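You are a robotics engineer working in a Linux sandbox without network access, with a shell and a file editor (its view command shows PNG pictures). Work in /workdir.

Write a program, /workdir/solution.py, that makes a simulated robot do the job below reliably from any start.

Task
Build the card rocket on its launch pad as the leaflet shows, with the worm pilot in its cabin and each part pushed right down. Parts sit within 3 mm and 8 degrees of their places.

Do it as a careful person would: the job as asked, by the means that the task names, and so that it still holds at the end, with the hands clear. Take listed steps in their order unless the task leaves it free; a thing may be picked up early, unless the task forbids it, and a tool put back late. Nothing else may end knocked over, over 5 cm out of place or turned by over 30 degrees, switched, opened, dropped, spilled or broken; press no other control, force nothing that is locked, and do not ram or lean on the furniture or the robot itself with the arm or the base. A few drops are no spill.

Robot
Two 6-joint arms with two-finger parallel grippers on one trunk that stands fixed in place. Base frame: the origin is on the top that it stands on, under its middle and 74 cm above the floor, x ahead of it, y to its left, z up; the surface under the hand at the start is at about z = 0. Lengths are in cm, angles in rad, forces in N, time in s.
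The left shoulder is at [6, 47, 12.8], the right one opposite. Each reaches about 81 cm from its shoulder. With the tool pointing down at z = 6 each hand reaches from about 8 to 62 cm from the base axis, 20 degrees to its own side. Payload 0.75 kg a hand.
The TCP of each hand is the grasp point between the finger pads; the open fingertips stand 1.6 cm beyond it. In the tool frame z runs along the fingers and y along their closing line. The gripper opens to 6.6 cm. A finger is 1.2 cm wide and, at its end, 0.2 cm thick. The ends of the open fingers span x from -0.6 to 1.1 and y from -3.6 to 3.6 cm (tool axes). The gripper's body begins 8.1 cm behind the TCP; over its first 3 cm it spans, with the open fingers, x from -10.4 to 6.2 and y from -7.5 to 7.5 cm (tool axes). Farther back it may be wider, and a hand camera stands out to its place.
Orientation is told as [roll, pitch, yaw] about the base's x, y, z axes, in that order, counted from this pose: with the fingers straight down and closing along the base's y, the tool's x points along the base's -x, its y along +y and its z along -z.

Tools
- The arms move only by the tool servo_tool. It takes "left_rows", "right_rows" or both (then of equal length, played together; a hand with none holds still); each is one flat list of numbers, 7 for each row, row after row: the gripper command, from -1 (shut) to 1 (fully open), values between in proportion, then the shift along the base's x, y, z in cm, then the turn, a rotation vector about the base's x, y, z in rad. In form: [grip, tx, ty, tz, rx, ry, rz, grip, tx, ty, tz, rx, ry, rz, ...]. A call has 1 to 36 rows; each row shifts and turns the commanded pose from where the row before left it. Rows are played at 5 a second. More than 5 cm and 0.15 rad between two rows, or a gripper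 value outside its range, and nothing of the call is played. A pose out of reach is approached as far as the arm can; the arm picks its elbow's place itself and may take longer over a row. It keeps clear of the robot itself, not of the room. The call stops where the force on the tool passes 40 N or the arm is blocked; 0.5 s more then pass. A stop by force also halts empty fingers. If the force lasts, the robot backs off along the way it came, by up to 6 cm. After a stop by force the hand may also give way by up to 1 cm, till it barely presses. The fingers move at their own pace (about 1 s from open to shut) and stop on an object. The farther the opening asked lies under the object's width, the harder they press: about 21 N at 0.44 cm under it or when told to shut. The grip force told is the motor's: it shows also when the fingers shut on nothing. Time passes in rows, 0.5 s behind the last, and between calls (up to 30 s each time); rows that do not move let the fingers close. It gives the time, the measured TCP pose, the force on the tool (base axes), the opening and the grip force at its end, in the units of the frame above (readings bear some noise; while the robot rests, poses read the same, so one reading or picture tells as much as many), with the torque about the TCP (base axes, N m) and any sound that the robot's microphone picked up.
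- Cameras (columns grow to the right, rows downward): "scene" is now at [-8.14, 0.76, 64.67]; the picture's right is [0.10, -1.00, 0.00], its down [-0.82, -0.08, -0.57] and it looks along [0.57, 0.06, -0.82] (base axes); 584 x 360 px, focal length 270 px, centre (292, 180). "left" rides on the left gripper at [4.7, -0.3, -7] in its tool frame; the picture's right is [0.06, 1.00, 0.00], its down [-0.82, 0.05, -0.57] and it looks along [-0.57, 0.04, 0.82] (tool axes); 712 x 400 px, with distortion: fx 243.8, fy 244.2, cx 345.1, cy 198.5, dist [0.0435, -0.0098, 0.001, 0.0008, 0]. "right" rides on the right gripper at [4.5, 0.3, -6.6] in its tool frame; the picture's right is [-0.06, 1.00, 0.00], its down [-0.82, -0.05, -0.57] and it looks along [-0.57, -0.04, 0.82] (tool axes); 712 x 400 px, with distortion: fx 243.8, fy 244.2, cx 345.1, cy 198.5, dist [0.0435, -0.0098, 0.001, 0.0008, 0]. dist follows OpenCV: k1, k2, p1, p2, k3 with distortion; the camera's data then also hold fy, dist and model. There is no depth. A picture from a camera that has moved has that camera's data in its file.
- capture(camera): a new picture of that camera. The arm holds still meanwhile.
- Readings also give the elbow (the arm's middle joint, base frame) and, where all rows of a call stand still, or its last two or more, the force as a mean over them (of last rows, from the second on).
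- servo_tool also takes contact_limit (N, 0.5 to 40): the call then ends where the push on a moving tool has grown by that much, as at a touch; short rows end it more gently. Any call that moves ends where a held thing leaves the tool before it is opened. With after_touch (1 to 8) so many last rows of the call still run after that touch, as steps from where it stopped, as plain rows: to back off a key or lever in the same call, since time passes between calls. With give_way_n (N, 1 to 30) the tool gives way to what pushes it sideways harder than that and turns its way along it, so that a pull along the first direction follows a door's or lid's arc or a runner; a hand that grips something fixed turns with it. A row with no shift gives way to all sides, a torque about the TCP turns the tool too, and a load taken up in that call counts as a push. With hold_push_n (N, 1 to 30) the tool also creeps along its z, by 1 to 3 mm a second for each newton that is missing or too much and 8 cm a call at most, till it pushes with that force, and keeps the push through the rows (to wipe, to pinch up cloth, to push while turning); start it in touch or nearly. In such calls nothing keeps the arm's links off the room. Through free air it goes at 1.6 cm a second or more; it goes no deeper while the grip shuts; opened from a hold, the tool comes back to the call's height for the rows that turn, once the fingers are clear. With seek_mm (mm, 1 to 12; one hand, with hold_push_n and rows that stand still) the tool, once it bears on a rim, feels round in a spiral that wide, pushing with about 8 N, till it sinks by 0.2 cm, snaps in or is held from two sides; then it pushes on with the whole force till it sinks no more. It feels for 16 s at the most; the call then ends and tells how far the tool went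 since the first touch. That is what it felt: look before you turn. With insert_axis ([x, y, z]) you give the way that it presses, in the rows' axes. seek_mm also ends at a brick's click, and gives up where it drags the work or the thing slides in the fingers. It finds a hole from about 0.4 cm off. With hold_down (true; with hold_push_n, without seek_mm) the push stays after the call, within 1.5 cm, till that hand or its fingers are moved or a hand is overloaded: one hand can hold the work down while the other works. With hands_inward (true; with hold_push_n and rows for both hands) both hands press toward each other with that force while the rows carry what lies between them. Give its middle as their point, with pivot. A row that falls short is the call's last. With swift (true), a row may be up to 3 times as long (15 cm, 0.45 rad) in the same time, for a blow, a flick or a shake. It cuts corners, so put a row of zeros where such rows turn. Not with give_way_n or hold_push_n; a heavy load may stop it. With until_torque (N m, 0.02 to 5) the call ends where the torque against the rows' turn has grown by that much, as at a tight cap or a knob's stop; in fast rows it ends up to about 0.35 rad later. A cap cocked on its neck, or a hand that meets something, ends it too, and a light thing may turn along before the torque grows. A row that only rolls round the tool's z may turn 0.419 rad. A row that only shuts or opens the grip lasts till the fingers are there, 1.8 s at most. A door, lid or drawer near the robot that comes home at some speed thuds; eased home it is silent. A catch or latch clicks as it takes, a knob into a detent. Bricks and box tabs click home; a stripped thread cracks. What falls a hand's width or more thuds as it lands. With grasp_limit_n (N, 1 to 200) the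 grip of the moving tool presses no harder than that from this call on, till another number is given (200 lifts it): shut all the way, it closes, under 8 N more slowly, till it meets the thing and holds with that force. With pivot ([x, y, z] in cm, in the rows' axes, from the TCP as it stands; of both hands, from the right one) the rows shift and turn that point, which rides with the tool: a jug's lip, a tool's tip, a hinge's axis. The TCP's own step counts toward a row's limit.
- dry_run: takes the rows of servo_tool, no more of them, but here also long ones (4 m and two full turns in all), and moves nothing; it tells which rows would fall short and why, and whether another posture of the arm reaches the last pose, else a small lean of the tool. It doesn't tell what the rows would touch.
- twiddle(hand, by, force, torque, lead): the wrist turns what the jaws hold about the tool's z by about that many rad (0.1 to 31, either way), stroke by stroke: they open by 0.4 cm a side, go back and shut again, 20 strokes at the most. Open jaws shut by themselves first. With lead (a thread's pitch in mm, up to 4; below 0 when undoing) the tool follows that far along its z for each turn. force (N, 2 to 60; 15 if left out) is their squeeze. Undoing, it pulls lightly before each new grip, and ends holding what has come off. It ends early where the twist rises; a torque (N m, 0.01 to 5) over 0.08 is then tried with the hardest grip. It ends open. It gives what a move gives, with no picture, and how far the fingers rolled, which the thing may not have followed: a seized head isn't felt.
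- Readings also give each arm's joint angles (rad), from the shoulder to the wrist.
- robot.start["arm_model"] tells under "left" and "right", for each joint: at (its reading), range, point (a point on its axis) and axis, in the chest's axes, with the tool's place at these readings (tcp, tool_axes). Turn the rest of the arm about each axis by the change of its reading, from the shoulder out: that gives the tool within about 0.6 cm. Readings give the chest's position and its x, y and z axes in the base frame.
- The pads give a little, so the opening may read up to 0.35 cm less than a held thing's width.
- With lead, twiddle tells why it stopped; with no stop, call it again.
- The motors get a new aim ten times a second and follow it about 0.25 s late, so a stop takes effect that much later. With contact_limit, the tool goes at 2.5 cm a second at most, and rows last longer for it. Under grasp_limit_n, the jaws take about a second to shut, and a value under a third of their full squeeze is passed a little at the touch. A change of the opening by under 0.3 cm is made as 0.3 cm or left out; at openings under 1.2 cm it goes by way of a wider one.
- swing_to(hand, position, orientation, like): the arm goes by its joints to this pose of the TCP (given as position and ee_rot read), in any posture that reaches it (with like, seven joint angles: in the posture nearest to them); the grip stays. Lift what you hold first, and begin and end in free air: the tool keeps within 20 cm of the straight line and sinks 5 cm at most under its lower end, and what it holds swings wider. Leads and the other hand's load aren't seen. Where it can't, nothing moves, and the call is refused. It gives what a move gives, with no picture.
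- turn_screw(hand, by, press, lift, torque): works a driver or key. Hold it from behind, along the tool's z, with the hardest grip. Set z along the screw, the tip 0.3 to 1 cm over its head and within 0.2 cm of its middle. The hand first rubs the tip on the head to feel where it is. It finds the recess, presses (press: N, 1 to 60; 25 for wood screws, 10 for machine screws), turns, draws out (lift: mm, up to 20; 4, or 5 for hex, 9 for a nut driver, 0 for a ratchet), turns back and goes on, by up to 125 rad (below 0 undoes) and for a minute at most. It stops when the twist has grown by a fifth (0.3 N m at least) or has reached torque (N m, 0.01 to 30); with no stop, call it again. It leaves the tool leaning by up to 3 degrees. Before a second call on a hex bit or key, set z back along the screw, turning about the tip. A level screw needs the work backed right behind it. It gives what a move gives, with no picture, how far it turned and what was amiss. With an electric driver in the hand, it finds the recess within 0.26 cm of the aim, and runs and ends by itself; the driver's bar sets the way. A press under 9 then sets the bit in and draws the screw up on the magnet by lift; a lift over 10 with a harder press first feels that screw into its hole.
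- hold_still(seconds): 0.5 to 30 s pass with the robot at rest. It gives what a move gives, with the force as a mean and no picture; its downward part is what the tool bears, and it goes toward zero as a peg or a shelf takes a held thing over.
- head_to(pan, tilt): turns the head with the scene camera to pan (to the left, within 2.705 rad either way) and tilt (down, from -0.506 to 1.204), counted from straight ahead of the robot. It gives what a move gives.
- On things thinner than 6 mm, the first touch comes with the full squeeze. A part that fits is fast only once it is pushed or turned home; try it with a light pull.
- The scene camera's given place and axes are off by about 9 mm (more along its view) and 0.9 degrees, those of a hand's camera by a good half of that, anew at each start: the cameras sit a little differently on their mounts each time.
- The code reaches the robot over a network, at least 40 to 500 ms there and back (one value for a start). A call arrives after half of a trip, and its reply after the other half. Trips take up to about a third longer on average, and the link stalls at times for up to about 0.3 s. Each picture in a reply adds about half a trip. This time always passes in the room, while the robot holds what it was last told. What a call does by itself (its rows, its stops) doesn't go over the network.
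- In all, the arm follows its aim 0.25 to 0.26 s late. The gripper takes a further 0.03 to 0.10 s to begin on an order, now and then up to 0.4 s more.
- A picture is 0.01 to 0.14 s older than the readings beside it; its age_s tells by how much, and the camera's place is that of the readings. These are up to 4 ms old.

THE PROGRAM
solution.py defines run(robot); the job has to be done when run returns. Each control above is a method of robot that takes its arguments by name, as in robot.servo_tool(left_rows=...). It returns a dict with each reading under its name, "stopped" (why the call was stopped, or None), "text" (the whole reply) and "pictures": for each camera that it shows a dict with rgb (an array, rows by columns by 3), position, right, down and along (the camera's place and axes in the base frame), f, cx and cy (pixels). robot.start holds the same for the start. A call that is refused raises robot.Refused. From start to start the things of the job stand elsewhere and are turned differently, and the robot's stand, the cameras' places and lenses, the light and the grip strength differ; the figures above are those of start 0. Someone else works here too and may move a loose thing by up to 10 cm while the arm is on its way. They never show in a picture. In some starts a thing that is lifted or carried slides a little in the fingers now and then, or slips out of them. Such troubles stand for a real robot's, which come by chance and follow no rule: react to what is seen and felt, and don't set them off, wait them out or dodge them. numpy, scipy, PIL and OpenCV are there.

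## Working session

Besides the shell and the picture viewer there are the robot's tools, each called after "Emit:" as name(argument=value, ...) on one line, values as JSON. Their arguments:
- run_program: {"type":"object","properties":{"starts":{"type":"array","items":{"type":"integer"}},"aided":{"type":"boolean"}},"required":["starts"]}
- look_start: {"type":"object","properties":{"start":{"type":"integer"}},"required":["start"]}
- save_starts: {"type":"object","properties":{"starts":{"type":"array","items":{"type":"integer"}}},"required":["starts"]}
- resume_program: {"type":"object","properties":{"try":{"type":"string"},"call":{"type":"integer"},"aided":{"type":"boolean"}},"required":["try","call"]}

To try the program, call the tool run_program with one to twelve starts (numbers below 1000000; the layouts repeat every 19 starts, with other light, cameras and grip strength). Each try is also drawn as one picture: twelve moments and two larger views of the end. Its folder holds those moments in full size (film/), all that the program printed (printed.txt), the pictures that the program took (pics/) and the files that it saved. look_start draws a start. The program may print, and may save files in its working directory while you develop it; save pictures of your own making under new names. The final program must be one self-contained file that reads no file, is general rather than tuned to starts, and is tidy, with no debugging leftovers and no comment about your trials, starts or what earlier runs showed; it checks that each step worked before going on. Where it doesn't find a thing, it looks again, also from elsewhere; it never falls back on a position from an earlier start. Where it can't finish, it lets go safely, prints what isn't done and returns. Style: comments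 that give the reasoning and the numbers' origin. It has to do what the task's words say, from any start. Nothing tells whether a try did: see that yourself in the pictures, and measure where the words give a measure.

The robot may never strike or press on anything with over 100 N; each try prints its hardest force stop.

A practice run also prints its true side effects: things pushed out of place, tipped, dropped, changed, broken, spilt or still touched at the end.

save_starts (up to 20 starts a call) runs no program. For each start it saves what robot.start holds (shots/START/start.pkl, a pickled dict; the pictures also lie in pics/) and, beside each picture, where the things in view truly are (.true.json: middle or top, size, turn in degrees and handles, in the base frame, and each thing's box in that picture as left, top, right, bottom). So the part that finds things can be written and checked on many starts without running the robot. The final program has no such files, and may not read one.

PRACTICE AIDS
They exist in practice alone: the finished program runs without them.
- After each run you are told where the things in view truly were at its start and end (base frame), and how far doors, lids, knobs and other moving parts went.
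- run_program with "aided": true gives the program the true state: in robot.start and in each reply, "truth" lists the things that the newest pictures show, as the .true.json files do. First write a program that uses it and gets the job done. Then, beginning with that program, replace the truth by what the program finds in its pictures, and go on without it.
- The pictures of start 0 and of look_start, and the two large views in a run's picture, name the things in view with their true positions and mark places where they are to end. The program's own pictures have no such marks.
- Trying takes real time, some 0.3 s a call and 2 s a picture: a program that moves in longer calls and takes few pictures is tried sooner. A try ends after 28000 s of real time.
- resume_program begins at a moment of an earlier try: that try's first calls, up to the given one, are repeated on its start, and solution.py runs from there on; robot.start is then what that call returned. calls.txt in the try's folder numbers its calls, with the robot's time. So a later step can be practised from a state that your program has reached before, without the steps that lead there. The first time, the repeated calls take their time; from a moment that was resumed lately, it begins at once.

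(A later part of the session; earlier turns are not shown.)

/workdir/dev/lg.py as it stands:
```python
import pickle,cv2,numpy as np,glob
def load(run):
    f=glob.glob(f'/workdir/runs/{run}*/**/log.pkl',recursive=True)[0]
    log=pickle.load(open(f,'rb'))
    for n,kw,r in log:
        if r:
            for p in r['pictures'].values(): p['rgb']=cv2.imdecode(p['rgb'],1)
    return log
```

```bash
    def fingers(self, T, shapes=FINGERS):
        return [(shape, T @ pose(at=side * self.opening / 2 * Y))
                for shape, side in zip(shapes, (1, -1))]

    def look(self):
        """A picture from the hand's camera, with the readings and the tool's pose that go with it."""
        view = View(self.robot.capture(camera=self.side)["pictures"][self.side],
                    self.first_view.white)
        view.read = self.solve(view.pose @ inverse(self.given_mount), self.read)
        view.tool = self.chain(view.read + self.offsets)[0]
        view.pose = view.tool @ self.mount
        view.fingers = self.fingers(inverse(self.mount))
        return view

    def play(self, commands, **options):
        """Send the command through true joint positions."""
        commands = [q - self.offsets for q in commands]
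        poses = [self.chain(q)[0] for q in [self.read + self.lag] + commands]
        rows = []
        for A, B in zip(poses, poses[1:]):
            step = gap(A, B)
            count = math.ceil(max(length(step[:3]) / 4.9, length(step[3:]) / 0.148, 1))
            rows += [[float(self.grip)] + (step / count).tolist()] * count
        for first in range(0, len(rows), 36):
            flat = [value for row in rows[first:first + 36] for value in row]
            reply = self.robot.servo_tool(**{f"{self.side}_rows": flat}, **options)
            self.hear(reply)
            if reply["stopped"] or "out of reach" in reply["text"]:
                self.lag = np.zeros(6)  # the robot has taken its command back to where it is
                raise Trouble(f"the {self.side} arm stopped: {reply['stopped'] or 'out of reach'}")
        self.lag = commands[-1] - self.read

    def follow(self, path):
        """Go through joint positions, leading each joint by its trail."""
        # Lag beyond the trail is no friction: the robot's command has drifted from our sum.
        self.lag = lead = np.clip(self.lag, -self.trail, self.trail)
        commands = []
        for before, q in zip([self.joints] + path, path):
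            step = q - before
            lead = lead + (np.sign(step) * self.trail - lead) * np.minimum(np.abs(step) / 0.001, 1)
            commands.append(q + lead)
        self.play(commands)

    def sweep(self, stops):
        """Joint positions on straight lines between stops, about 3 cm of the tool's way apart."""
        path = []
        for a, b in zip(stops, stops[1:]):
            count = math.ceil(max(np.abs((b - a) / [0.06, 0.06, 0.08, 0.12, 0.12, 0.13]).max(), 1))
            path += list(np.linspace(a, b, count + 1)[1:]) + [b]    # a pause keeps the corner
        return path[:-1]

    def move(self, goal, pace=1.5):
        """Take the tool along a straight line, by `pace` cm a row."""
        start, path = self.tool, [self.joints]
        step = gap(start, goal)
        count = math.ceil(max(length(step[:3]) / pace, length(step[3:]) / 0.08, 1))
        for k in range(1, count + 1):
            path.append(self.solve(between(start, goal, k / count), path[-1]))
            if path[-1] is None:
                raise Trouble(f"the {self.side} arm cannot reach that far")
        self.follow(path[1:])

    def settle(self, goal, within, point=PINCH):
        """Correct until a point of the tool is at its goal; returns what is left."""
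        for _ in range(5):
            here = self.tool
            miss = apply(goal, point) - apply(here, point)
            # The wrist's joints jerk by 0.007 rad, so smaller turns are better left alone.
            aligned = length(gap(here, goal)[3:]) < 0.015
            if aligned and length(miss * [1, 1, 0.4]) < within:
                break
            self.move(shifted(here, miss) if aligned else goal, 0.5)
        return miss

    def measure_trail(self):
        """Swing all joints a little both ways: their lags differ by twice the trail."""
        middle, lags = self.joints, []
        swing_by = np.array([0.03, -0.04, -0.04, 0.05, 0.05, 0.05])     # upward first
        for a, b in ((0, 1.2), (1.2, 0), (0, 1.2), (1.2, 0)):
            self.play(list(middle + np.outer(np.linspace(a, b, 5)[1:], swing_by)))
            lags.append(self.lag * np.sign(swing_by) * np.sign(b - a))
        self.trail = np.clip(np.mean(lags, axis=0), 0.001, 0.03)
        self.lag = -self.trail * np.sign(swing_by)

    def set_opening(self, width, **options):
        self.grip = np.clip(2 * width / FULL_OPENING - 1, -1, 1)
        self.play([self.joints + self.lag] * 3, **options)


EOF
cat > p6_room.py <<'EOF'
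# ---------------------------------------------------------------- the room

def box(T, low, high):
    """A solid: the pose of its middle, its half sizes, and whether it is round about its z."""
    low, high = np.array(low, float), np.array(high, float)
    return T @ pose(at=(low + high) / 2), (high - low) / 2, False


def clearance(points, solids):
    """The least distance from points to solids (below zero inside them)."""
    least = np.inf
    for T, half, is_round in solids:
        p = np.abs((points - T[:3, 3]) @ T[:3, :3])
        beyond = (np.column_stack([np.hypot(p[:, 0], p[:, 1]), p[:, 2]]) - half[1:] if is_round
                  else p - half)
        outside = np.sqrt((np.maximum(beyond, 0) ** 2).sum(1))
        least = min(least, (outside + np.minimum(beyond.max(1), 0)).min())
    return least


class Room:
    """What is known of the table, and moving the arms without touching any of it."""

    def __init__(self, robot):
        self.robot = robot
        self.arms = [Arm(robot, side) for side in ("left", "right")]
        self.board = None               # the pose of the board: its mat, racks and leaflet
        self.pad, self.parts = make_pad(), make_parts()
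        self.built = []                 # the parts that sit on the pad

    def other(self, arm):
        return self.arms[arm is self.arms[0]]

    def things(self, without=()):
        """The pad and the parts, as far as they are known and not in a hand."""
        held = [arm.load[0] for arm in self.arms if arm.load]
        return [thing for thing in [self.pad] + self.parts
                if thing.pose is not None and thing not in held and thing not in without]

    def solids(self, without=()):
        table = box(pose(), [-200, -200, -10], [200, 200, 0])
        head_pole = pose(at=[-2, 0, 30]), np.array([6.5, 6.5, 30.0]), True
        solids = [table, head_pole] + [thing.solid() for thing in self.things(without)]
        if self.board is not None:
            solids += [box(self.board, np.r_[-MAT_HALF, 0], np.r_[MAT_HALF, MAT_TOP]),
                       box(self.board @ LEAFLET, [0, -21, 0], [8, 21, 29.7])]
            solids += [box(self.board @ T, [-0.85, -5.5, 0], [0.85, 5.5, 2.3]) for T in RACKS]
        return solids

    def with_other_hand(self, arm, solids):
        tool = self.other(arm).tool
        return solids + [box(tool, *corners) for corners in
                         HAND_BOXES + [([-2.5, -6.5, -8], [2.5, 6.5, -2]),
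                                       ([-1.5, -5, -2], [1.5, 5, 1.6])]]

    def floor(self, points, under=None):
        """The height of what a thing at these places stands on."""
        height = MAT_TOP * (np.abs(apply(inverse(self.board), points)[..., :2]) < MAT_HALF).all(-1)
        if under is not self.pad and self.pad.pose is not None:
            on_pad = np.abs(apply(inverse(self.pad.pose), points)[..., :2]) < self.pad.half[:2]
            height = np.where(on_pad.all(-1), MAT_TOP + PAD_HEIGHT, height)
        return height

    def route(self, arm, goal):
        """Joint positions on a free way to a posture, or None."""
        points = hand_points(arm.opening)
        if arm.load:
            part, held = arm.load
            points = np.concatenate([points, apply(held, part.plain.points[::3])])
        solids = self.with_other_hand(arm, self.solids())

        def room_at(joints):
            return clearance(apply(arm.chain(joints)[0], points), solids)
        start, park = arm.joints, self.parked(arm)
        # Two centimetres cover the arm's sag and the corners that it cuts.
        needed = min(2.0, room_at(start) - 0.2, room_at(goal) - 0.2)
        lift = np.eye(6)[1]             # turning the shoulder back raises the whole arm
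        ways = [[]] + [[start - a * lift] + middle + [goal - a * lift]
                       for middle in ([], [park]) for a in (0.1, 0.2, 0.35, 0.5)]
        for way in ways:
            path = arm.sweep([start] + way + [goal])
            if all(room_at(q) > needed for q in path):
                return path
        return None

    def go(self, arm, joints):
        path = None if joints is None else self.route(arm, joints)
        if path is None:
            raise Trouble(f"no free way for the {arm.side} arm")
        arm.follow(path)

    @staticmethod
    def parked(arm):
        """High up beside the board, out of the head camera's and the other arm's way."""
        at = arm.shoulder * [1, 0.7, 0] + [20, 0, 24]
        return arm.posture(tool_pose(at, arm.azimuth(at), 0.1))

    def park(self, arm):
        joints = self.parked(arm)
        if np.abs(joints - arm.joints).max() > 0.1:
            self.go(arm, joints)

    def viewpoint(self, arm, target, distance, yaw, lean, roll=0.0):
        """A free posture from which the arm's camera sees a point, or None."""
        T = tool_pose([0, 0, 0], yaw, lean, roll)
        # The fingers leave the picture free up to 0.45 rad from the tool's z; aim at the middle.
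        sight = arm.mount[:3, 3] + distance * np.array([-math.sin(0.25), 0, math.cos(0.25)])
        T = shifted(T, target - apply(T, sight))
        free = clearance(apply(T, hand_points(FULL_OPENING)),
                         self.with_other_hand(arm, self.solids()))
        return arm.posture(T) if free > 2.0 else None


EOF
cat > p7_see.py <<'EOF'
# ---------------------------------------------------------------- finding things

class Survey(Room):
    """Calibrates the arms and cameras on the pad, and finds the things."""

    def __init__(self, robot):
        super().__init__(robot)
        self.head_error = np.zeros(6)

    def look_round(self):
        view = View(self.robot.capture(camera="scene")["pictures"]["scene"])
        view.pose = view.pose @ nudge(self.head_error)
        return view

    def bodies(self, without=()):
        """All that is known and can hide something."""
        return [Body(FITTINGS, self.board)] + [Body(thing.plain, thing.pose)
                                               for thing in self.things(without)]

    def find_board(self, view):
        """The mat is the largest green patch. The leaflet hides its far edge."""
        green = cv2.morphologyEx((view.likeness[MAT] > 0.5).astype(np.uint8), cv2.MORPH_CLOSE,
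                                 np.ones((3, 3)))
        count, labels, stats, _ = cv2.connectedComponentsWithStats(green)
        if count < 2:
            raise Trouble("the board is not in sight")
        pixels = np.argwhere(labels == 1 + stats[1:, cv2.CC_STAT_AREA].argmax())[:, ::-1]
        rays, eye = view.rays(pixels) @ view.pose[:3, :3].T, view.pose[:3, 3]
        points = eye + rays * (MAT_TOP - eye[2]) / rays[:, 2:]
        yaw = wrap(math.radians(cv2.minAreaRect(points[:, :2].astype(np.float32))[2]), math.pi / 2)
        low, high = np.percentile(points @ turn(yaw * Z), [0.5, 99.5], axis=0)
        T = pose(turn(yaw * Z)) @ pose(at=[low[0] + MAT_HALF[0], (low[1] + high[1]) / 2, 0])
        mat = Body(MAT_SHAPE, T, loose(2.0, 0, yaw=0.05, rise=0))
        fit = Fit([view], [mat], [Body(FITTINGS, T, carrier=mat)], reaches=(8, 6, 5, 4))
        self.board = fit.pose(mat)

    def likely_spots(self, thing, view):
        """The places on the table where the view shows most of a thing's colour."""
        like = view.likeness[thing.paint]
        if thing.paint in (WHITE, GREY):    # so is the table: they must stand out from it too
            around = cv2.medianBlur(view.rgb.astype(np.uint8), 51)
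            like = like * np.clip(np.abs(view.rgb - around).mean(2) / 25, 0, 1)
        grid = np.stack(np.meshgrid(np.arange(-10, 62.0), np.arange(-45, 46.0), 0), -1)[:, :, 0]
        grid[..., 2] = self.floor(grid, thing) + min(thing.half[2], 2.4)
        seen = apply(inverse(view.pose), grid)
        heat = cv2.remap(cv2.GaussianBlur(like, (0, 0), 1.5), view.project(seen).astype(np.float32),
                         None, cv2.INTER_LINEAR) * (seen[..., 2] > 5)
        # The leaflet's drawings have the parts' colours, and the head's pole is grey.
        x, y = np.abs(apply(inverse(self.board), grid)[..., :2] - [MAT_HALF[0] + 6.3, 0]).T
        heat[((x < MAT_HALF[0] - 2) & (y < 25)).T] = 0
        heat[(grid[..., 0] < 5) & (np.abs(grid[..., 1]) < 6)] = 0
        heat = cv2.GaussianBlur(heat, (0, 0), 0.5 * thing.half[0])
        peaks = (heat == cv2.dilate(heat, np.ones((7, 7)))) & (heat > max(0.04, 0.3 * heat.max()))
        return grid[peaks][np.argsort(-heat[peaks])][:5]

    def stood(self, thing, R, ray_from, ray_to):
        """The pose at which a thing so turned rests with its middle on a ray."""
        rise = -((thing.plain.points - thing.middle) @ R[2]).min()
        centre = ray_to
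        for _ in range(2):
            share = (self.floor(centre, thing) + rise - ray_from[2]) / (ray_to[2] - ray_from[2])
            centre = ray_from + share * (ray_to - ray_from)
        return pose(R, centre - R @ thing.middle)

    def refit(self, thing, T, views, hiding, reaches=(8, 5, 3, 2, 2)):
        """Fit a thing that rests near a pose: its pose and the share of its outline found."""
        if thing is self.pad:
            spread = loose(1.0, 0.02, yaw=0.1, rise=0.4)
        else:
            spread = loose(0.5, 0.15, yaw=0 if thing.round else 0.1)
        body = Body(thing.plain, T, spread)
        fit = Fit(views, [body], hiding, reaches, spacing=2.0)
        return fit.pose(body), fit.found(body)

    def search(self, thing, view, spots=None):
        """Try each way of resting at each likely spot: the best pose and its share found."""
        hiding, eye, tries = self.bodies([thing]), view.pose[:3, 3], []
        for spot in self.likely_spots(thing, view) if spots is None else spots:
            for R in thing.attitudes(heading(self.board[:, 0])):
                T, merit = slide_over(view, thing.plain, self.stood(thing, R, eye, spot), hiding, 3)
                tries.append((merit, self.stood(thing, R, eye, apply(T, thing.middle))))
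        tries.sort(key=lambda entry: -entry[0])
        reach = 0.5 * view.focal[0] / length(apply(tries[0][1], thing.middle) - eye) if tries else 0
        fits = [self.refit(thing, T, [view], hiding, (round(2 + reach), 3, 2, 2))
                for _, T in tries[:6]]
        return max(fits, key=lambda entry: entry[1], default=(None, 0.0))

    def fit_fingers(self, arm):
        """Where the camera sits on the hand, from the fingers: it is off by up to 2 cm."""
        view, best = arm.first_view, (0.0, None)
        bodies = [Body(*finger) for finger in arm.fingers(pose(), FINGER_ENDS)]
        view.spread = loose(0.4, 0.01, rise=0.8)
        for along in (-1.6, -0.8, 0, 0.8, 1.6):
            view.pose = arm.given_mount @ pose(at=along * Z)
            fit = Fit([view], bodies, reaches=(16, 12, 8, 5, 3, 2))
            best = max(best, (np.mean([fit.found(body) for body in bodies]), fit.pose(view),
                              np.linalg.cholesky(fit.normal).T / view.spread),
                       key=lambda entry: entry[0])
        LOG('fingers', arm.side, best[0], gap(pose(), inverse(arm.given_mount) @ best[1]))
        if best[0] < 0.4:
            return np.zeros(6), np.diag(1 / view.spread)
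        return gap(pose(), inverse(arm.given_mount) @ best[1]), best[2]

    def sight_pad(self, arm):
        """The pad's pose in a new picture of an arm's camera, or None."""
        view = arm.look()
        hiding = self.bodies([self.pad])
        tries = [slide_over(view, self.pad.plain, turned(self.pad.pose, a * Z), hiding, 3)
                 for a in (-0.08, -0.04, 0, 0.04, 0.08)]
        body = Body(self.pad.plain, max(tries, key=lambda entry: entry[1])[0], loose(1.0, 0.05))
        fit = Fit([view], [body], hiding, reaches=(12, 8, 5, 3, 2, 2))
        LOG('sight', arm.side, fit.found(body), len(fit.hits(body)), gap(self.pad.pose, fit.pose(body)))
        if fit.found(body) < 0.65:
            return None
        return arm, view.read, inverse(view.pose) @ fit.pose(body)

    def adjust(self, sightings, mounts):
        """The joint offsets, camera mounts and pad pose that explain all sightings best."""
        yaw = heading(self.pad.pose[:, 0])

        def misses(x):
            for arm, values in zip(self.arms, x[3:].reshape(2, 12)):
                arm.offsets, arm.mount_error = values[:6].copy(), values[6:].copy()
            self.pad.pose = pose(turn((yaw + x[2]) * Z), [x[0], x[1], MAT_TOP])
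            return np.array([gap(arm.chain(read + arm.offsets)[0] @ arm.mount @ seen, self.pad.pose)
                             for arm, read, seen in sightings])

        def residuals(x):
            # Sightings repeat to about 0.7 mm and 0.004 rad; offsets are a few degrees at most.
            return np.concatenate(
                [(misses(x) / np.repeat([0.07, 0.004], 3)).ravel()]
                + [np.r_[arm.offsets / 0.04, 0.5 * sureness @ (arm.mount_error - mount)]
                   for arm, (mount, sureness) in zip(self.arms, mounts)])
        x = np.concatenate([self.pad.pose[:2, 3], [0]]
                           + [np.r_[arm.offsets, arm.mount_error] for arm in self.arms])
        return misses(least_squares(residuals, x, loss="soft_l1", x_scale="jac", max_nfev=12).x)

    def calibrate(self):
        """The joints read off by fixed angles. Views of the pad from all round tell them."""
        mounts = [self.fit_fingers(arm) for arm in self.arms]
        for arm, (mount, _) in zip(self.arms, mounts):
            arm.mount_error = mount
        sightings = []
        for arm in self.arms:
            for distance, yaw, lean, roll in [
                    (30, 0, 0.4, 0), (24, 0.7, 0.3, 0.25), (28, 0.3, 0.85, -0.1),
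                    (22, -0.3, 0.7, 0.3), (24, -0.8, 0.3, -0.25), (21, 0, 0.1, 0),
                    (34, 0.1, 0.6, -0.35)]:
                top = apply(self.pad.pose, PAD_HEIGHT * Z)
                postures = (self.viewpoint(arm, top, distance + more, arm.azimuth(top) + yaw,
                                           lean + tilt, roll)
                            for tilt in (0, 0.15, 0.3) for more in (0, 3))
                joints = next((q for q in postures if q is not None), None)
                if joints is None:
                    continue
                self.go(arm, joints)
                if not arm.trail.any():
                    arm.measure_trail()
                    LOG('trail', arm.trail * 1000)
                sighting = self.sight_pad(arm)
                if sighting:
                    sightings.append(sighting)
                    misses = self.adjust(sightings, mounts)
            self.park(arm)
        LOG('calib', len(sightings), np.abs(misses).max(0), misses.std(0))
        for arm in self.arms:
            LOG(arm.side, np.degrees(arm.offsets), arm.mount_error)


EOF
sed -i 's/^from scipy.spatial/from scipy.optimize import least_squares\nfrom scipy.spatial/' p1_geo.py
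cat > rec.py <<'EOF'
_OUT=[]
def LOG(*a):
    import sys,time
    np.set_printoptions(precision=3,suppress=True,linewidth=220)
    a=[round(float(v),3) if isinstance(v,(float,np.floating)) else v for v in a]
    if _OUT: print('[%d]'%len(_OUT[1].log),*a,file=_OUT[0],flush=True)
    else: print(*a)
class Rec:
    "development only: keeps every call and reply"
    def __init__(s,robot):
        s._r=robot; s.start=robot.start; s.Refused=robot.Refused; s.log=[('start',{},s._slim(robot.start))]; s.truth={}
        s._note_truth(robot.start); _OUT[:]=[open('out.txt','w'),s]
    def _note_truth(s,r):
        for t in r.get('truth',[]): s.truth[t['name']+(str(int(t['centre'][1]<s.mid(r))) if t['name']=='fin card' else '')]=t
    def mid(s,r): return 0
    def _slim(s,r):
        r=dict(r); r['pictures']={k:{kk:(cv2.imencode('.png',np.ascontiguousarray(vv))[1] if kk=='rgb' else vv) for kk,vv in v.items()} for k,v in r.get('pictures',{}).items()}
        return r
    def __getattr__(s,n):
        f=getattr(s._r,n)
        def g(**kw):
            r=f(**kw); s.log.append((n,kw,s._slim(r))); s._note_truth(r); return r
        return g
    def save(s):
        import pickle
        pickle.dump(s.log,open('log.pkl','wb'))
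EOF
cat > e6.py <<'EOF'
def run(robot):
    robot=Rec(robot)
    try:
        S=Survey(robot)
        for arm in S.arms: S.park(arm)
        v=S.look_round(); S.find_board(v); LOG('board',S.board[:3,3],math.degrees(heading(S.board[:,0])))
        S.pad.pose,f=S.search(S.pad,v); LOG('pad',S.pad.pose[:3,3],f)
        for p in S.parts:
            p.pose,f=S.search(p,v); LOG(p.name,f,None if p.pose is None else p.centre)
        S.calibrate(); LOG('pad',S.pad.pose[:3,3],robot.truth['launch pad'])
        v=S.look_round()
        for name,t in list(robot.truth.items()):
            if name.startswith(('rocket','launch')): continue
            c=np.array(t['centre']); arm=min(S.arms,key=lambda a:length(a.shoulder-c)); S.park(S.other(arm))
            for d,y,l in ((22,0.5,0.15),(17,-0.5,0.6)):
                q=S.viewpoint(arm,c,d,arm.azimuth(c)+y,l)
                if q is None: LOG('no view',name); continue
                S.go(arm,q); arm.look()
        for arm in S.arms: S.park(arm)
    except Exception:
        import traceback; LOG(traceback.format_exc())
    finally: robot.save()
EOF
./mk.sh e6.py
cat > kit.py <<'EOF'
import sys,glob,json,pickle,time; sys.path.insert(0,'/workdir/dev')
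from lg import load
for f in sorted(glob.glob('/workdir/dev/p[0-9]_*.py'))+['/workdir/dev/rec.py']: exec(compile(open(f).read(),f,'exec'))
np.set_printoptions(precision=3,suppress=True,linewidth=200)
EOF
sed -n '/^def draw/,$p' <(cat <<'EOF'
def draw(view,outlines,k=3,box=None,pad=25,gamma=0.8,text=None):
    pts=np.concatenate([o.at for o in outlines]+[np.zeros((0,2))])
    if box is None and len(pts):
        lo=np.maximum(pts.min(0)-pad,0).astype(int); hi=np.minimum(pts.max(0)+pad,view.size).astype(int)
    elif box is None: lo,hi=np.zeros(2,int),view.size; k=0.5
    else: lo,hi=np.array(box[:2]),np.array(box[2:])
    im=(255*(view.rgb[lo[1]:hi[1],lo[0]:hi[0],::-1]/255)**gamma).astype(np.uint8)
    im=cv2.resize(im,None,fx=k,fy=k,interpolation=cv2.INTER_CUBIC)
    for o in outlines:
        w=getattr(o,'weight',np.ones(len(o.at))); off=getattr(o,'offset',np.zeros(len(o.at)))
        for p,ww,oo,c in zip(o.at,w,off,o.crease):
            q=((p-lo+0.5)*k-0.5)
            col=((255,255,0) if c else (0,255,0)) if ww>0.2*(0.5 if c else 1) and abs(oo)<1 else (255,0,255)
            cv2.circle(im,tuple(np.rint(q*16).astype(int)),14,col,-1,cv2.LINE_AA,4)
    im=(im[::-1,::-1] if view.size[0]>600 else im).copy()
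    if text: cv2.putText(im,text,(2,11),0,.4,(0,0,0),3); cv2.putText(im,text,(2,11),0,.4,(0,255,255),1)
    return im
def sheet(ims,name='/workdir/v/a.png',W=1500):
    rows=[];cur=[];w=0
    for im in ims:
        if cur and w+im.shape[1]>W: rows.append(cur);cur=[];w=0
        cur.append(im);w+=im.shape[1]
    rows.append(cur)
    W=max(sum(i.shape[1] for i in r) for r in rows)
    out=[]
    for r in rows:
        h=max(i.shape[0] for i in r); a=np.zeros((h,W,3),np.uint8); x=0
        for i in r: a[:i.shape[0],x:x+i.shape[1]]=i; x+=i.shape[1]
        out.append(a)
    cv2.imwrite(name,np.vstack(out))
def truth_of(r):
    T={}
    for t in r['truth']: T.setdefault(t['name'],[]).append(t)
    return T
class Replay:
    "plays a log back to the program: same calls in the same order"
    class Refused(Exception): pass
    def __init__(s,log): s.log=[e for e in log if e[0]!='note']; s.start=log[0][2]; s.i=0
    def __getattr__(s,n):
        def g(**kw):
            s.i+=1
            if s.i>=len(s.log) or s.log[s.i][0]!=n: raise EOFError('log ends or differs at %d'%s.i)
            return s.log[s.i][2]
        return g
EOF
) >> kit.py
cat > t20.py <<'EOF'
from kit import *
for s in range(0,19,1):
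    class RB: start=pickle.load(open(f'/workdir/shots/{s}/start.pkl','rb'))
    t0=time.time(); S=Survey(RB); v=View(RB.start['pictures']['scene']); S.find_board(v)
    T={t['name']:t for t in json.load(open(f'/workdir/shots/{s}/pics/000_scene.true.json'))['things']}
    b=T['rocket project board']; print(s,'board',(S.board[:2,3]-b['centre'][:2]).round(1),round(math.degrees(heading(S.board[:,0]))-90-b['yaw'],1),end=' ')
    S.pad.pose,f=S.search(S.pad,v); b=T['launch pad']; print('pad',(S.pad.centre-b['centre']).round(1),round(f,2),round(wrap(math.degrees(heading(S.pad.pose[:,0]))-b['yaw'],90),1),[S.parked(a) is not None for a in S.arms])
    for a in S.arms: S.fit_fingers(a)
EOF
time python3 t20.py
```

```text
0 board [ 1.3 -0.3] -0.8 pad [ 1.3 -0.2  0.1] 1.0 -0.6 [True, True]
fingers left 0.96 [-0.013  0.209  0.181 -0.006  0.004  0.001]
fingers right 0.974 [ 0.16   0.318 -1.603  0.003  0.004  0.002]
1 board [-0.9 -0.4] 0.1 pad [-1.  -0.5  0. ] 0.95 -0.5 [True, True]
fingers left 0.981 [-0.064 -0.032 -0.738  0.003  0.001 -0.006]
fingers right 0.986 [ 0.383  0.047 -0.667  0.002  0.     0.002]
2 board [ 1.3 -0.9] -0.5 pad [ 1.4 -1.2  0.5] 0.99 -0.0 [True, True]
fingers left 0.976 [ 0.157 -0.212 -0.921 -0.005  0.01  -0.007]
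fingers right 0.968 [ 0.264  0.336  0.313  0.001 -0.008  0.002]
3 board [ 0.1 -0.6] 0.6 pad [ 0.1 -0.3 -0.1] 1.0 0.7 [True, True]
fingers left 0.935 [-0.07   0.558 -0.613  0.001  0.011  0.008]
fingers right 0.985 [ 0.095 -0.336  0.538  0.001 -0.004  0.005]
4 board [0.4 0.4] -1.4 pad [0.4 0.4 0.2] 0.99 -1.4 [True, True]
fingers left 0.978 [ 0.367  0.517 -0.302  0.004 -0.002  0.011]
fingers right 0.959 [ 0.266  0.153 -0.524 -0.001 -0.002 -0.004]
5 board [-0.  -2.2] -0.0 pad [-0.1 -2.   0.1] 0.98 -0.5 [True, True]
fingers left 0.977 [-0.198 -0.095 -0.53   0.008  0.002  0.005]
fingers right 0.98 [-0.035  0.054  0.2   -0.001 -0.008  0.004]
6 board [-1.   0.1] -0.4 pad [-1.1  0.1  0.1] 1.0 -0.3 [True, True]
fingers left 0.981 [-0.011  0.148  0.355 -0.004  0.006  0.006]
fingers right 0.982 [-0.031  0.485 -0.341 -0.002 -0.006  0.006]
7 board [0.1 0.3] 1.0 pad [0.1 0.3 0.5] 0.99 0.9 [True, True]
fingers left 0.671 [-0.349  0.195  1.283 -0.005  0.008 -0.002]
fingers right 0.976 [-0.489  0.39   0.615 -0.002 -0.001 -0.009]
8 board [-0.8 -0.1] 0.7 pad [-0.9  0.1  0.6] 0.99 0.8 [True, True]
fingers left 0.986 [ 0.034  0.006 -0.558 -0.002  0.009  0.002]
fingers right 0.98 [-0.038  0.429  0.293  0.004 -0.006 -0.002]
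9 board [ 0.6 -0.4] -0.3 pad [ 0.6 -0.4  0.1] 1.0 -0.2 [True, True]
fingers left 0.989 [ 0.258 -0.161  0.387 -0.012  0.006 -0.006]
fingers right 0.986 [-0.326  0.045 -0.739 -0.001  0.003  0.003]
10 board [-0.   1.5] 0.2 pad [-0.   1.5  0.3] 1.0 0.3 [True, True]
fingers left 0.95 [-0.365  0.166  0.139 -0.007  0.008 -0.   ]
fingers right 0.996 [ 0.443  0.004 -0.219 -0.004 -0.006 -0.011]
11 board [1.8 1.7] -0.6 pad [1.7 1.6 0.5] 0.98 -0.4 [True, True]
fingers left 0.977 [ 0.122  0.309  0.305  0.015 -0.002  0.003]
fingers right 1.0 [-0.263  0.163  0.165  0.001 -0.     0.004]
12 board [-0.3  0.3] -0.2 pad [-0.3  0.4 -0.1] 0.98 -0.1 [True, True]
fingers left 0.857 [-0.105  0.491  0.386  0.003 -0.015 -0.002]
fingers right 0.992 [-0.003 -0.572  0.237  0.004 -0.001  0.008]
13 board [0.3 2.3] -0.0 pad [ 0.2  1.8 -0.3] 1.0 0.2 [True, True]
fingers left 0.975 [ 0.234  0.186 -0.095  0.008  0.006  0.003]
fingers right 0.996 [ 0.341 -0.643  0.023 -0.001 -0.004  0.   ]
14 board [ 1.3 -0.6] -1.2 pad [ 1.4 -0.7 -0.4] 1.0 -1.0 [True, True]
fingers left 0.982 [-0.095  0.033 -0.477 -0.005  0.006 -0.003]
fingers right 0.996 [-0.172  0.269  0.35   0.    -0.002 -0.   ]
15 board [0.4 0.2] -0.3 pad [ 0.5  0.1 -0. ] 0.99 -0.1 [True, True]
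fingers left 0.957 [ 0.255  0.069  1.004  0.008  0.012 -0.002]
fingers right 0.996 [ 0.197  0.392 -0.107  0.007 -0.002 -0.01 ]
16 board [-1.   0.1] 0.3 pad [-1.   0.1  0.1] 0.86 0.1 [True, True]
fingers left 0.974 [ 0.067  0.121  0.328  0.005  0.007 -0.005]
fingers right 0.968 [-0.078  0.355  0.088  0.006 -0.011 -0.005]
17 board [0.3 3.2] 1.2 pad [ 0.2  2.8 -0.2] 0.93 1.0 [True, True]
fingers left 0.987 [ 0.175  0.14  -0.535  0.005  0.012  0.   ]
fingers right 0.973 [ 0.088  0.711 -1.731  0.004  0.004 -0.003]
18 board [0.4 1.2] 0.4 pad [0.3 1.  0.4] 1.0 0.6 [True, True]
fingers left 0.984 [ 0.384  0.255 -0.009  0.002  0.008 -0.009]
fingers right 0.972 [-0.256 -0.071 -0.621  0.008 -0.004 -0.002]
real	0m11.883s
user	0m11.818s
sys	0m0.168s
```

```bash
cd /workdir; ls dev; wc -l dev/p*.py dev/e6.py dev/rec.py dev/kit.py
```

```text
e6.py
kit.py
lg.py
mk.sh
old
p1_geo.py
p2_shape.py
p3_parts.py
p4_view.py
p5_arm.py
p6_room.py
p7_see.py
rec.py
shapes_dev.py
t10.py
t20.py
   90 dev/p1_geo.py
  106 dev/p2_shape.py
  165 dev/p3_parts.py
  253 dev/p4_view.py
  236 dev/p5_arm.py
  113 dev/p6_room.py
  169 dev/p7_see.py
   22 dev/e6.py
   26 dev/rec.py
   48 dev/kit.py
 1228 total
```

```bash
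cd /workdir/dev; cat p1_geo.py p2_shape.py
```

```text
import itertools
import math

import cv2
import numpy as np
from scipy.optimize import least_squares
from scipy.spatial.transform import Rotation

# ---------------------------------------------------------------- geometry

X, Y, Z = np.eye(3)


def unit(v):
    v = np.asarray(v, float)
    return v / np.maximum(np.linalg.norm(v, axis=-1, keepdims=True), 1e-12)


def length(v):
    return float(np.linalg.norm(v))


def wrap(angle, period=2 * math.pi):
    return (angle + period / 2) % period - period / 2


def turn(rotvec):
    return cv2.Rodrigues(np.asarray(rotvec, float))[0]


def rotvec_of(R):
    return Rotation.from_matrix(R).as_rotvec()


def pose(R=None, at=None):
    T = np.eye(4)
    if R is not None:
        T[:3, :3] = R
    if at is not None:
        T[:3, 3] = at
    return T


def inverse(T):
    return pose(T[:3, :3].T, -T[:3, :3].T @ T[:3, 3])


def apply(T, points):
    return np.asarray(points, float) @ T[:3, :3].T + T[:3, 3]


def nudge(x):
    """The pose of a shift x[:3] and a turn x[3:]."""
    return pose(turn(x[3:6]), x[:3])


def shifted(T, shift):
    return pose(at=shift) @ T


def turned(T, rotvec, about=None):
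    """T turned about base axes through a point (its own origin if none is given)."""
    about = T[:3, 3] if about is None else about
    R = turn(rotvec)
    return pose(R, about - R @ about) @ T


def gap(A, B):
    """The shift and the turn, in base axes, that take pose A to pose B."""
    return np.r_[B[:3, 3] - A[:3, 3], rotvec_of(B[:3, :3] @ A[:3, :3].T)]


def swing(a, b):
    """The shortest turn that takes direction a to direction b."""
    axis = np.cross(a, b)
    return unit(axis) * math.atan2(length(axis), a @ b)


def heading(v):
    return math.atan2(v[1], v[0])


def level(angle):
    return np.array([math.cos(angle), math.sin(angle), 0.0])


def tilt_of(T):
    return math.acos(np.clip(T[2, 2], -1, 1))


# ---------------------------------------------------------------- shapes

# Paints. NONE is whatever lies behind a body, ANY what shows through an opening in it.
NONE, ANY, WOOD, SLOT, MAT, RED, ORANGE, BLUE, WHITE, GREY, GREEN, FINGER = PAINTS = range(12)


class Shape:
    """A painted mesh of convex faces (corners anticlockwise from outside).

    Marks are lines on its surface that the mesh does not hold (slits, windows, eyes):
    (points, paint on the left, paint on the right), as seen from outside.
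    """

    def __init__(self, faces, marks=()):
        triangles, owner, normals, shared = [], [], [], {}
        for i, (corners, _) in enumerate(faces):
            c = np.array(corners, float)
            c = c[np.linalg.norm(c - np.roll(c, 1, 0), axis=1) > 1e-6]
            normals.append(unit(np.cross(c, np.roll(c, -1, 0)).sum(0)))
            triangles += [c[[0, k, k + 1]] for k in range(1, len(c) - 1)]
            owner += [i] * (len(c) - 2)
            for a, b in zip(c.round(4), np.roll(c, -1, 0).round(4)):
                shared.setdefault(tuple(sorted([tuple(a), tuple(b)])), []).append(i)
        self.triangles = np.array(triangles)
        self.normals = np.array(normals)
        paints = np.array([paint for _, paint in faces])
        self.triangle_paints = paints[owner]
        pairs = {ends: f for ends, f in shared.items() if len(f) == 2}
        self.edges = np.array(list(pairs))
        self.sides = a, b = np.array(list(pairs.values())).T
        # Faces that meet at over 60 degrees show a clear line; a chamfer's two are too faint.
        bent = (self.normals[a] * self.normals[b]).sum(1) < math.cos(math.radians(60))
        self.sharp = bent | (paints[a] != paints[b])
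        self.marks = np.array([line[k:k + 2] for line, *_ in marks
                               for k in range(len(line) - 1)]).reshape(-1, 2, 3)
        self.mark_paints = np.array([paints for line, *paints in marks
                                     for _ in line[1:]], int).reshape(-1, 2)
        self.points = np.unique(self.triangles.reshape(-1, 3).round(4), axis=0)

    def lines(self, eye):
        """The edges that can show from a point, and the paints beside them (-1: not known)."""
        to_eye = eye - self.edges[:, 0]
        a, b = ((self.normals[side] * to_eye).sum(1) > 0 for side in self.sides)
        edges = self.edges[(a != b) | (self.sharp & a)]
        return (np.concatenate([edges, self.marks]),
                np.concatenate([np.full((len(edges), 2), -1), self.mark_paints]))


def lathe(profile, paint, count=40):
    """Faces of a body turned about z. The profile runs anticlockwise in (radius, height)."""
    ring = [level(a) for a in np.linspace(0, 2 * math.pi, count + 1)]
    paints = paint if isinstance(paint, list) else [paint] * len(profile)
    return [([r0 * p + z0 * Z, r0 * q + z0 * Z, r1 * q + z1 * Z, r1 * p + z1 * Z], colour)
            for (r0, z0), (r1, z1), colour in zip(profile, profile[1:], paints)
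            for p, q in zip(ring, ring[1:])]


def plate(pieces, thickness, paint):
    """Faces of a plate in the x-z plane, made of convex pieces that run anticlockwise."""
    sides = [(a, b) for piece in pieces for a, b in zip(piece, piece[1:] + piece[:1])]
    h = thickness / 2
    faces = [[(x, -h, z) for x, z in piece] for piece in pieces]
    faces += [[(x, h, z) for x, z in piece[::-1]] for piece in pieces]
    faces += [[(a[0], -h, a[1]), (a[0], h, a[1]), (b[0], h, b[1]), (b[0], -h, b[1])]
              for a, b in sides if (b, a) not in sides]
    return [(face, paint) for face in faces]


def block(low, high, paint):
    (x0, y0, z0), (x1, y1, z1) = low, high
    faces = plate([[(x0, z0), (x1, z0), (x1, z1), (x0, z1)]], y1 - y0, paint)
    return carried(faces, pose(at=[0, (y0 + y1) / 2, 0]))


def carried(faces, T):
    return [(apply(T, corners), paint) for corners, paint in faces]


def arc(radius, height, first, last, count):
    """Part of a ball's profile between two latitudes."""
    return [(radius * math.cos(a), height + radius * math.sin(a))
            for a in np.linspace(first, last, count)]


def quartered(line, left, right):
    """A mark and its three copies at right angles round z."""
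    return [(np.array(line, float) @ turn(k * math.pi / 2 * Z).T, left, right) for k in range(4)]


def on_tube(outline, radius):
    """Points (across, height) carried along x onto a tube's wall."""
    return [(math.sqrt(radius ** 2 - y ** 2), y, z) for y, z in outline]


def loft(sections, paint):
    """Faces round a row of rectangles (z, x0, x1, y0, y1) with rising z, shut at the top."""
    rings = [[(x0, y0, z), (x1, y0, z), (x1, y1, z), (x0, y1, z)]
             for z, x0, x1, y0, y1 in sections]
    return [(rings[-1], paint)] + [([low[k - 1], low[k], high[k], high[k - 1]], paint)
                                   for low, high in zip(rings, rings[1:]) for k in range(4)]


def mirrored(faces):
    return [([(x, -y, z) for x, y, z in corners[::-1]], paint) for corners, paint in faces]
```

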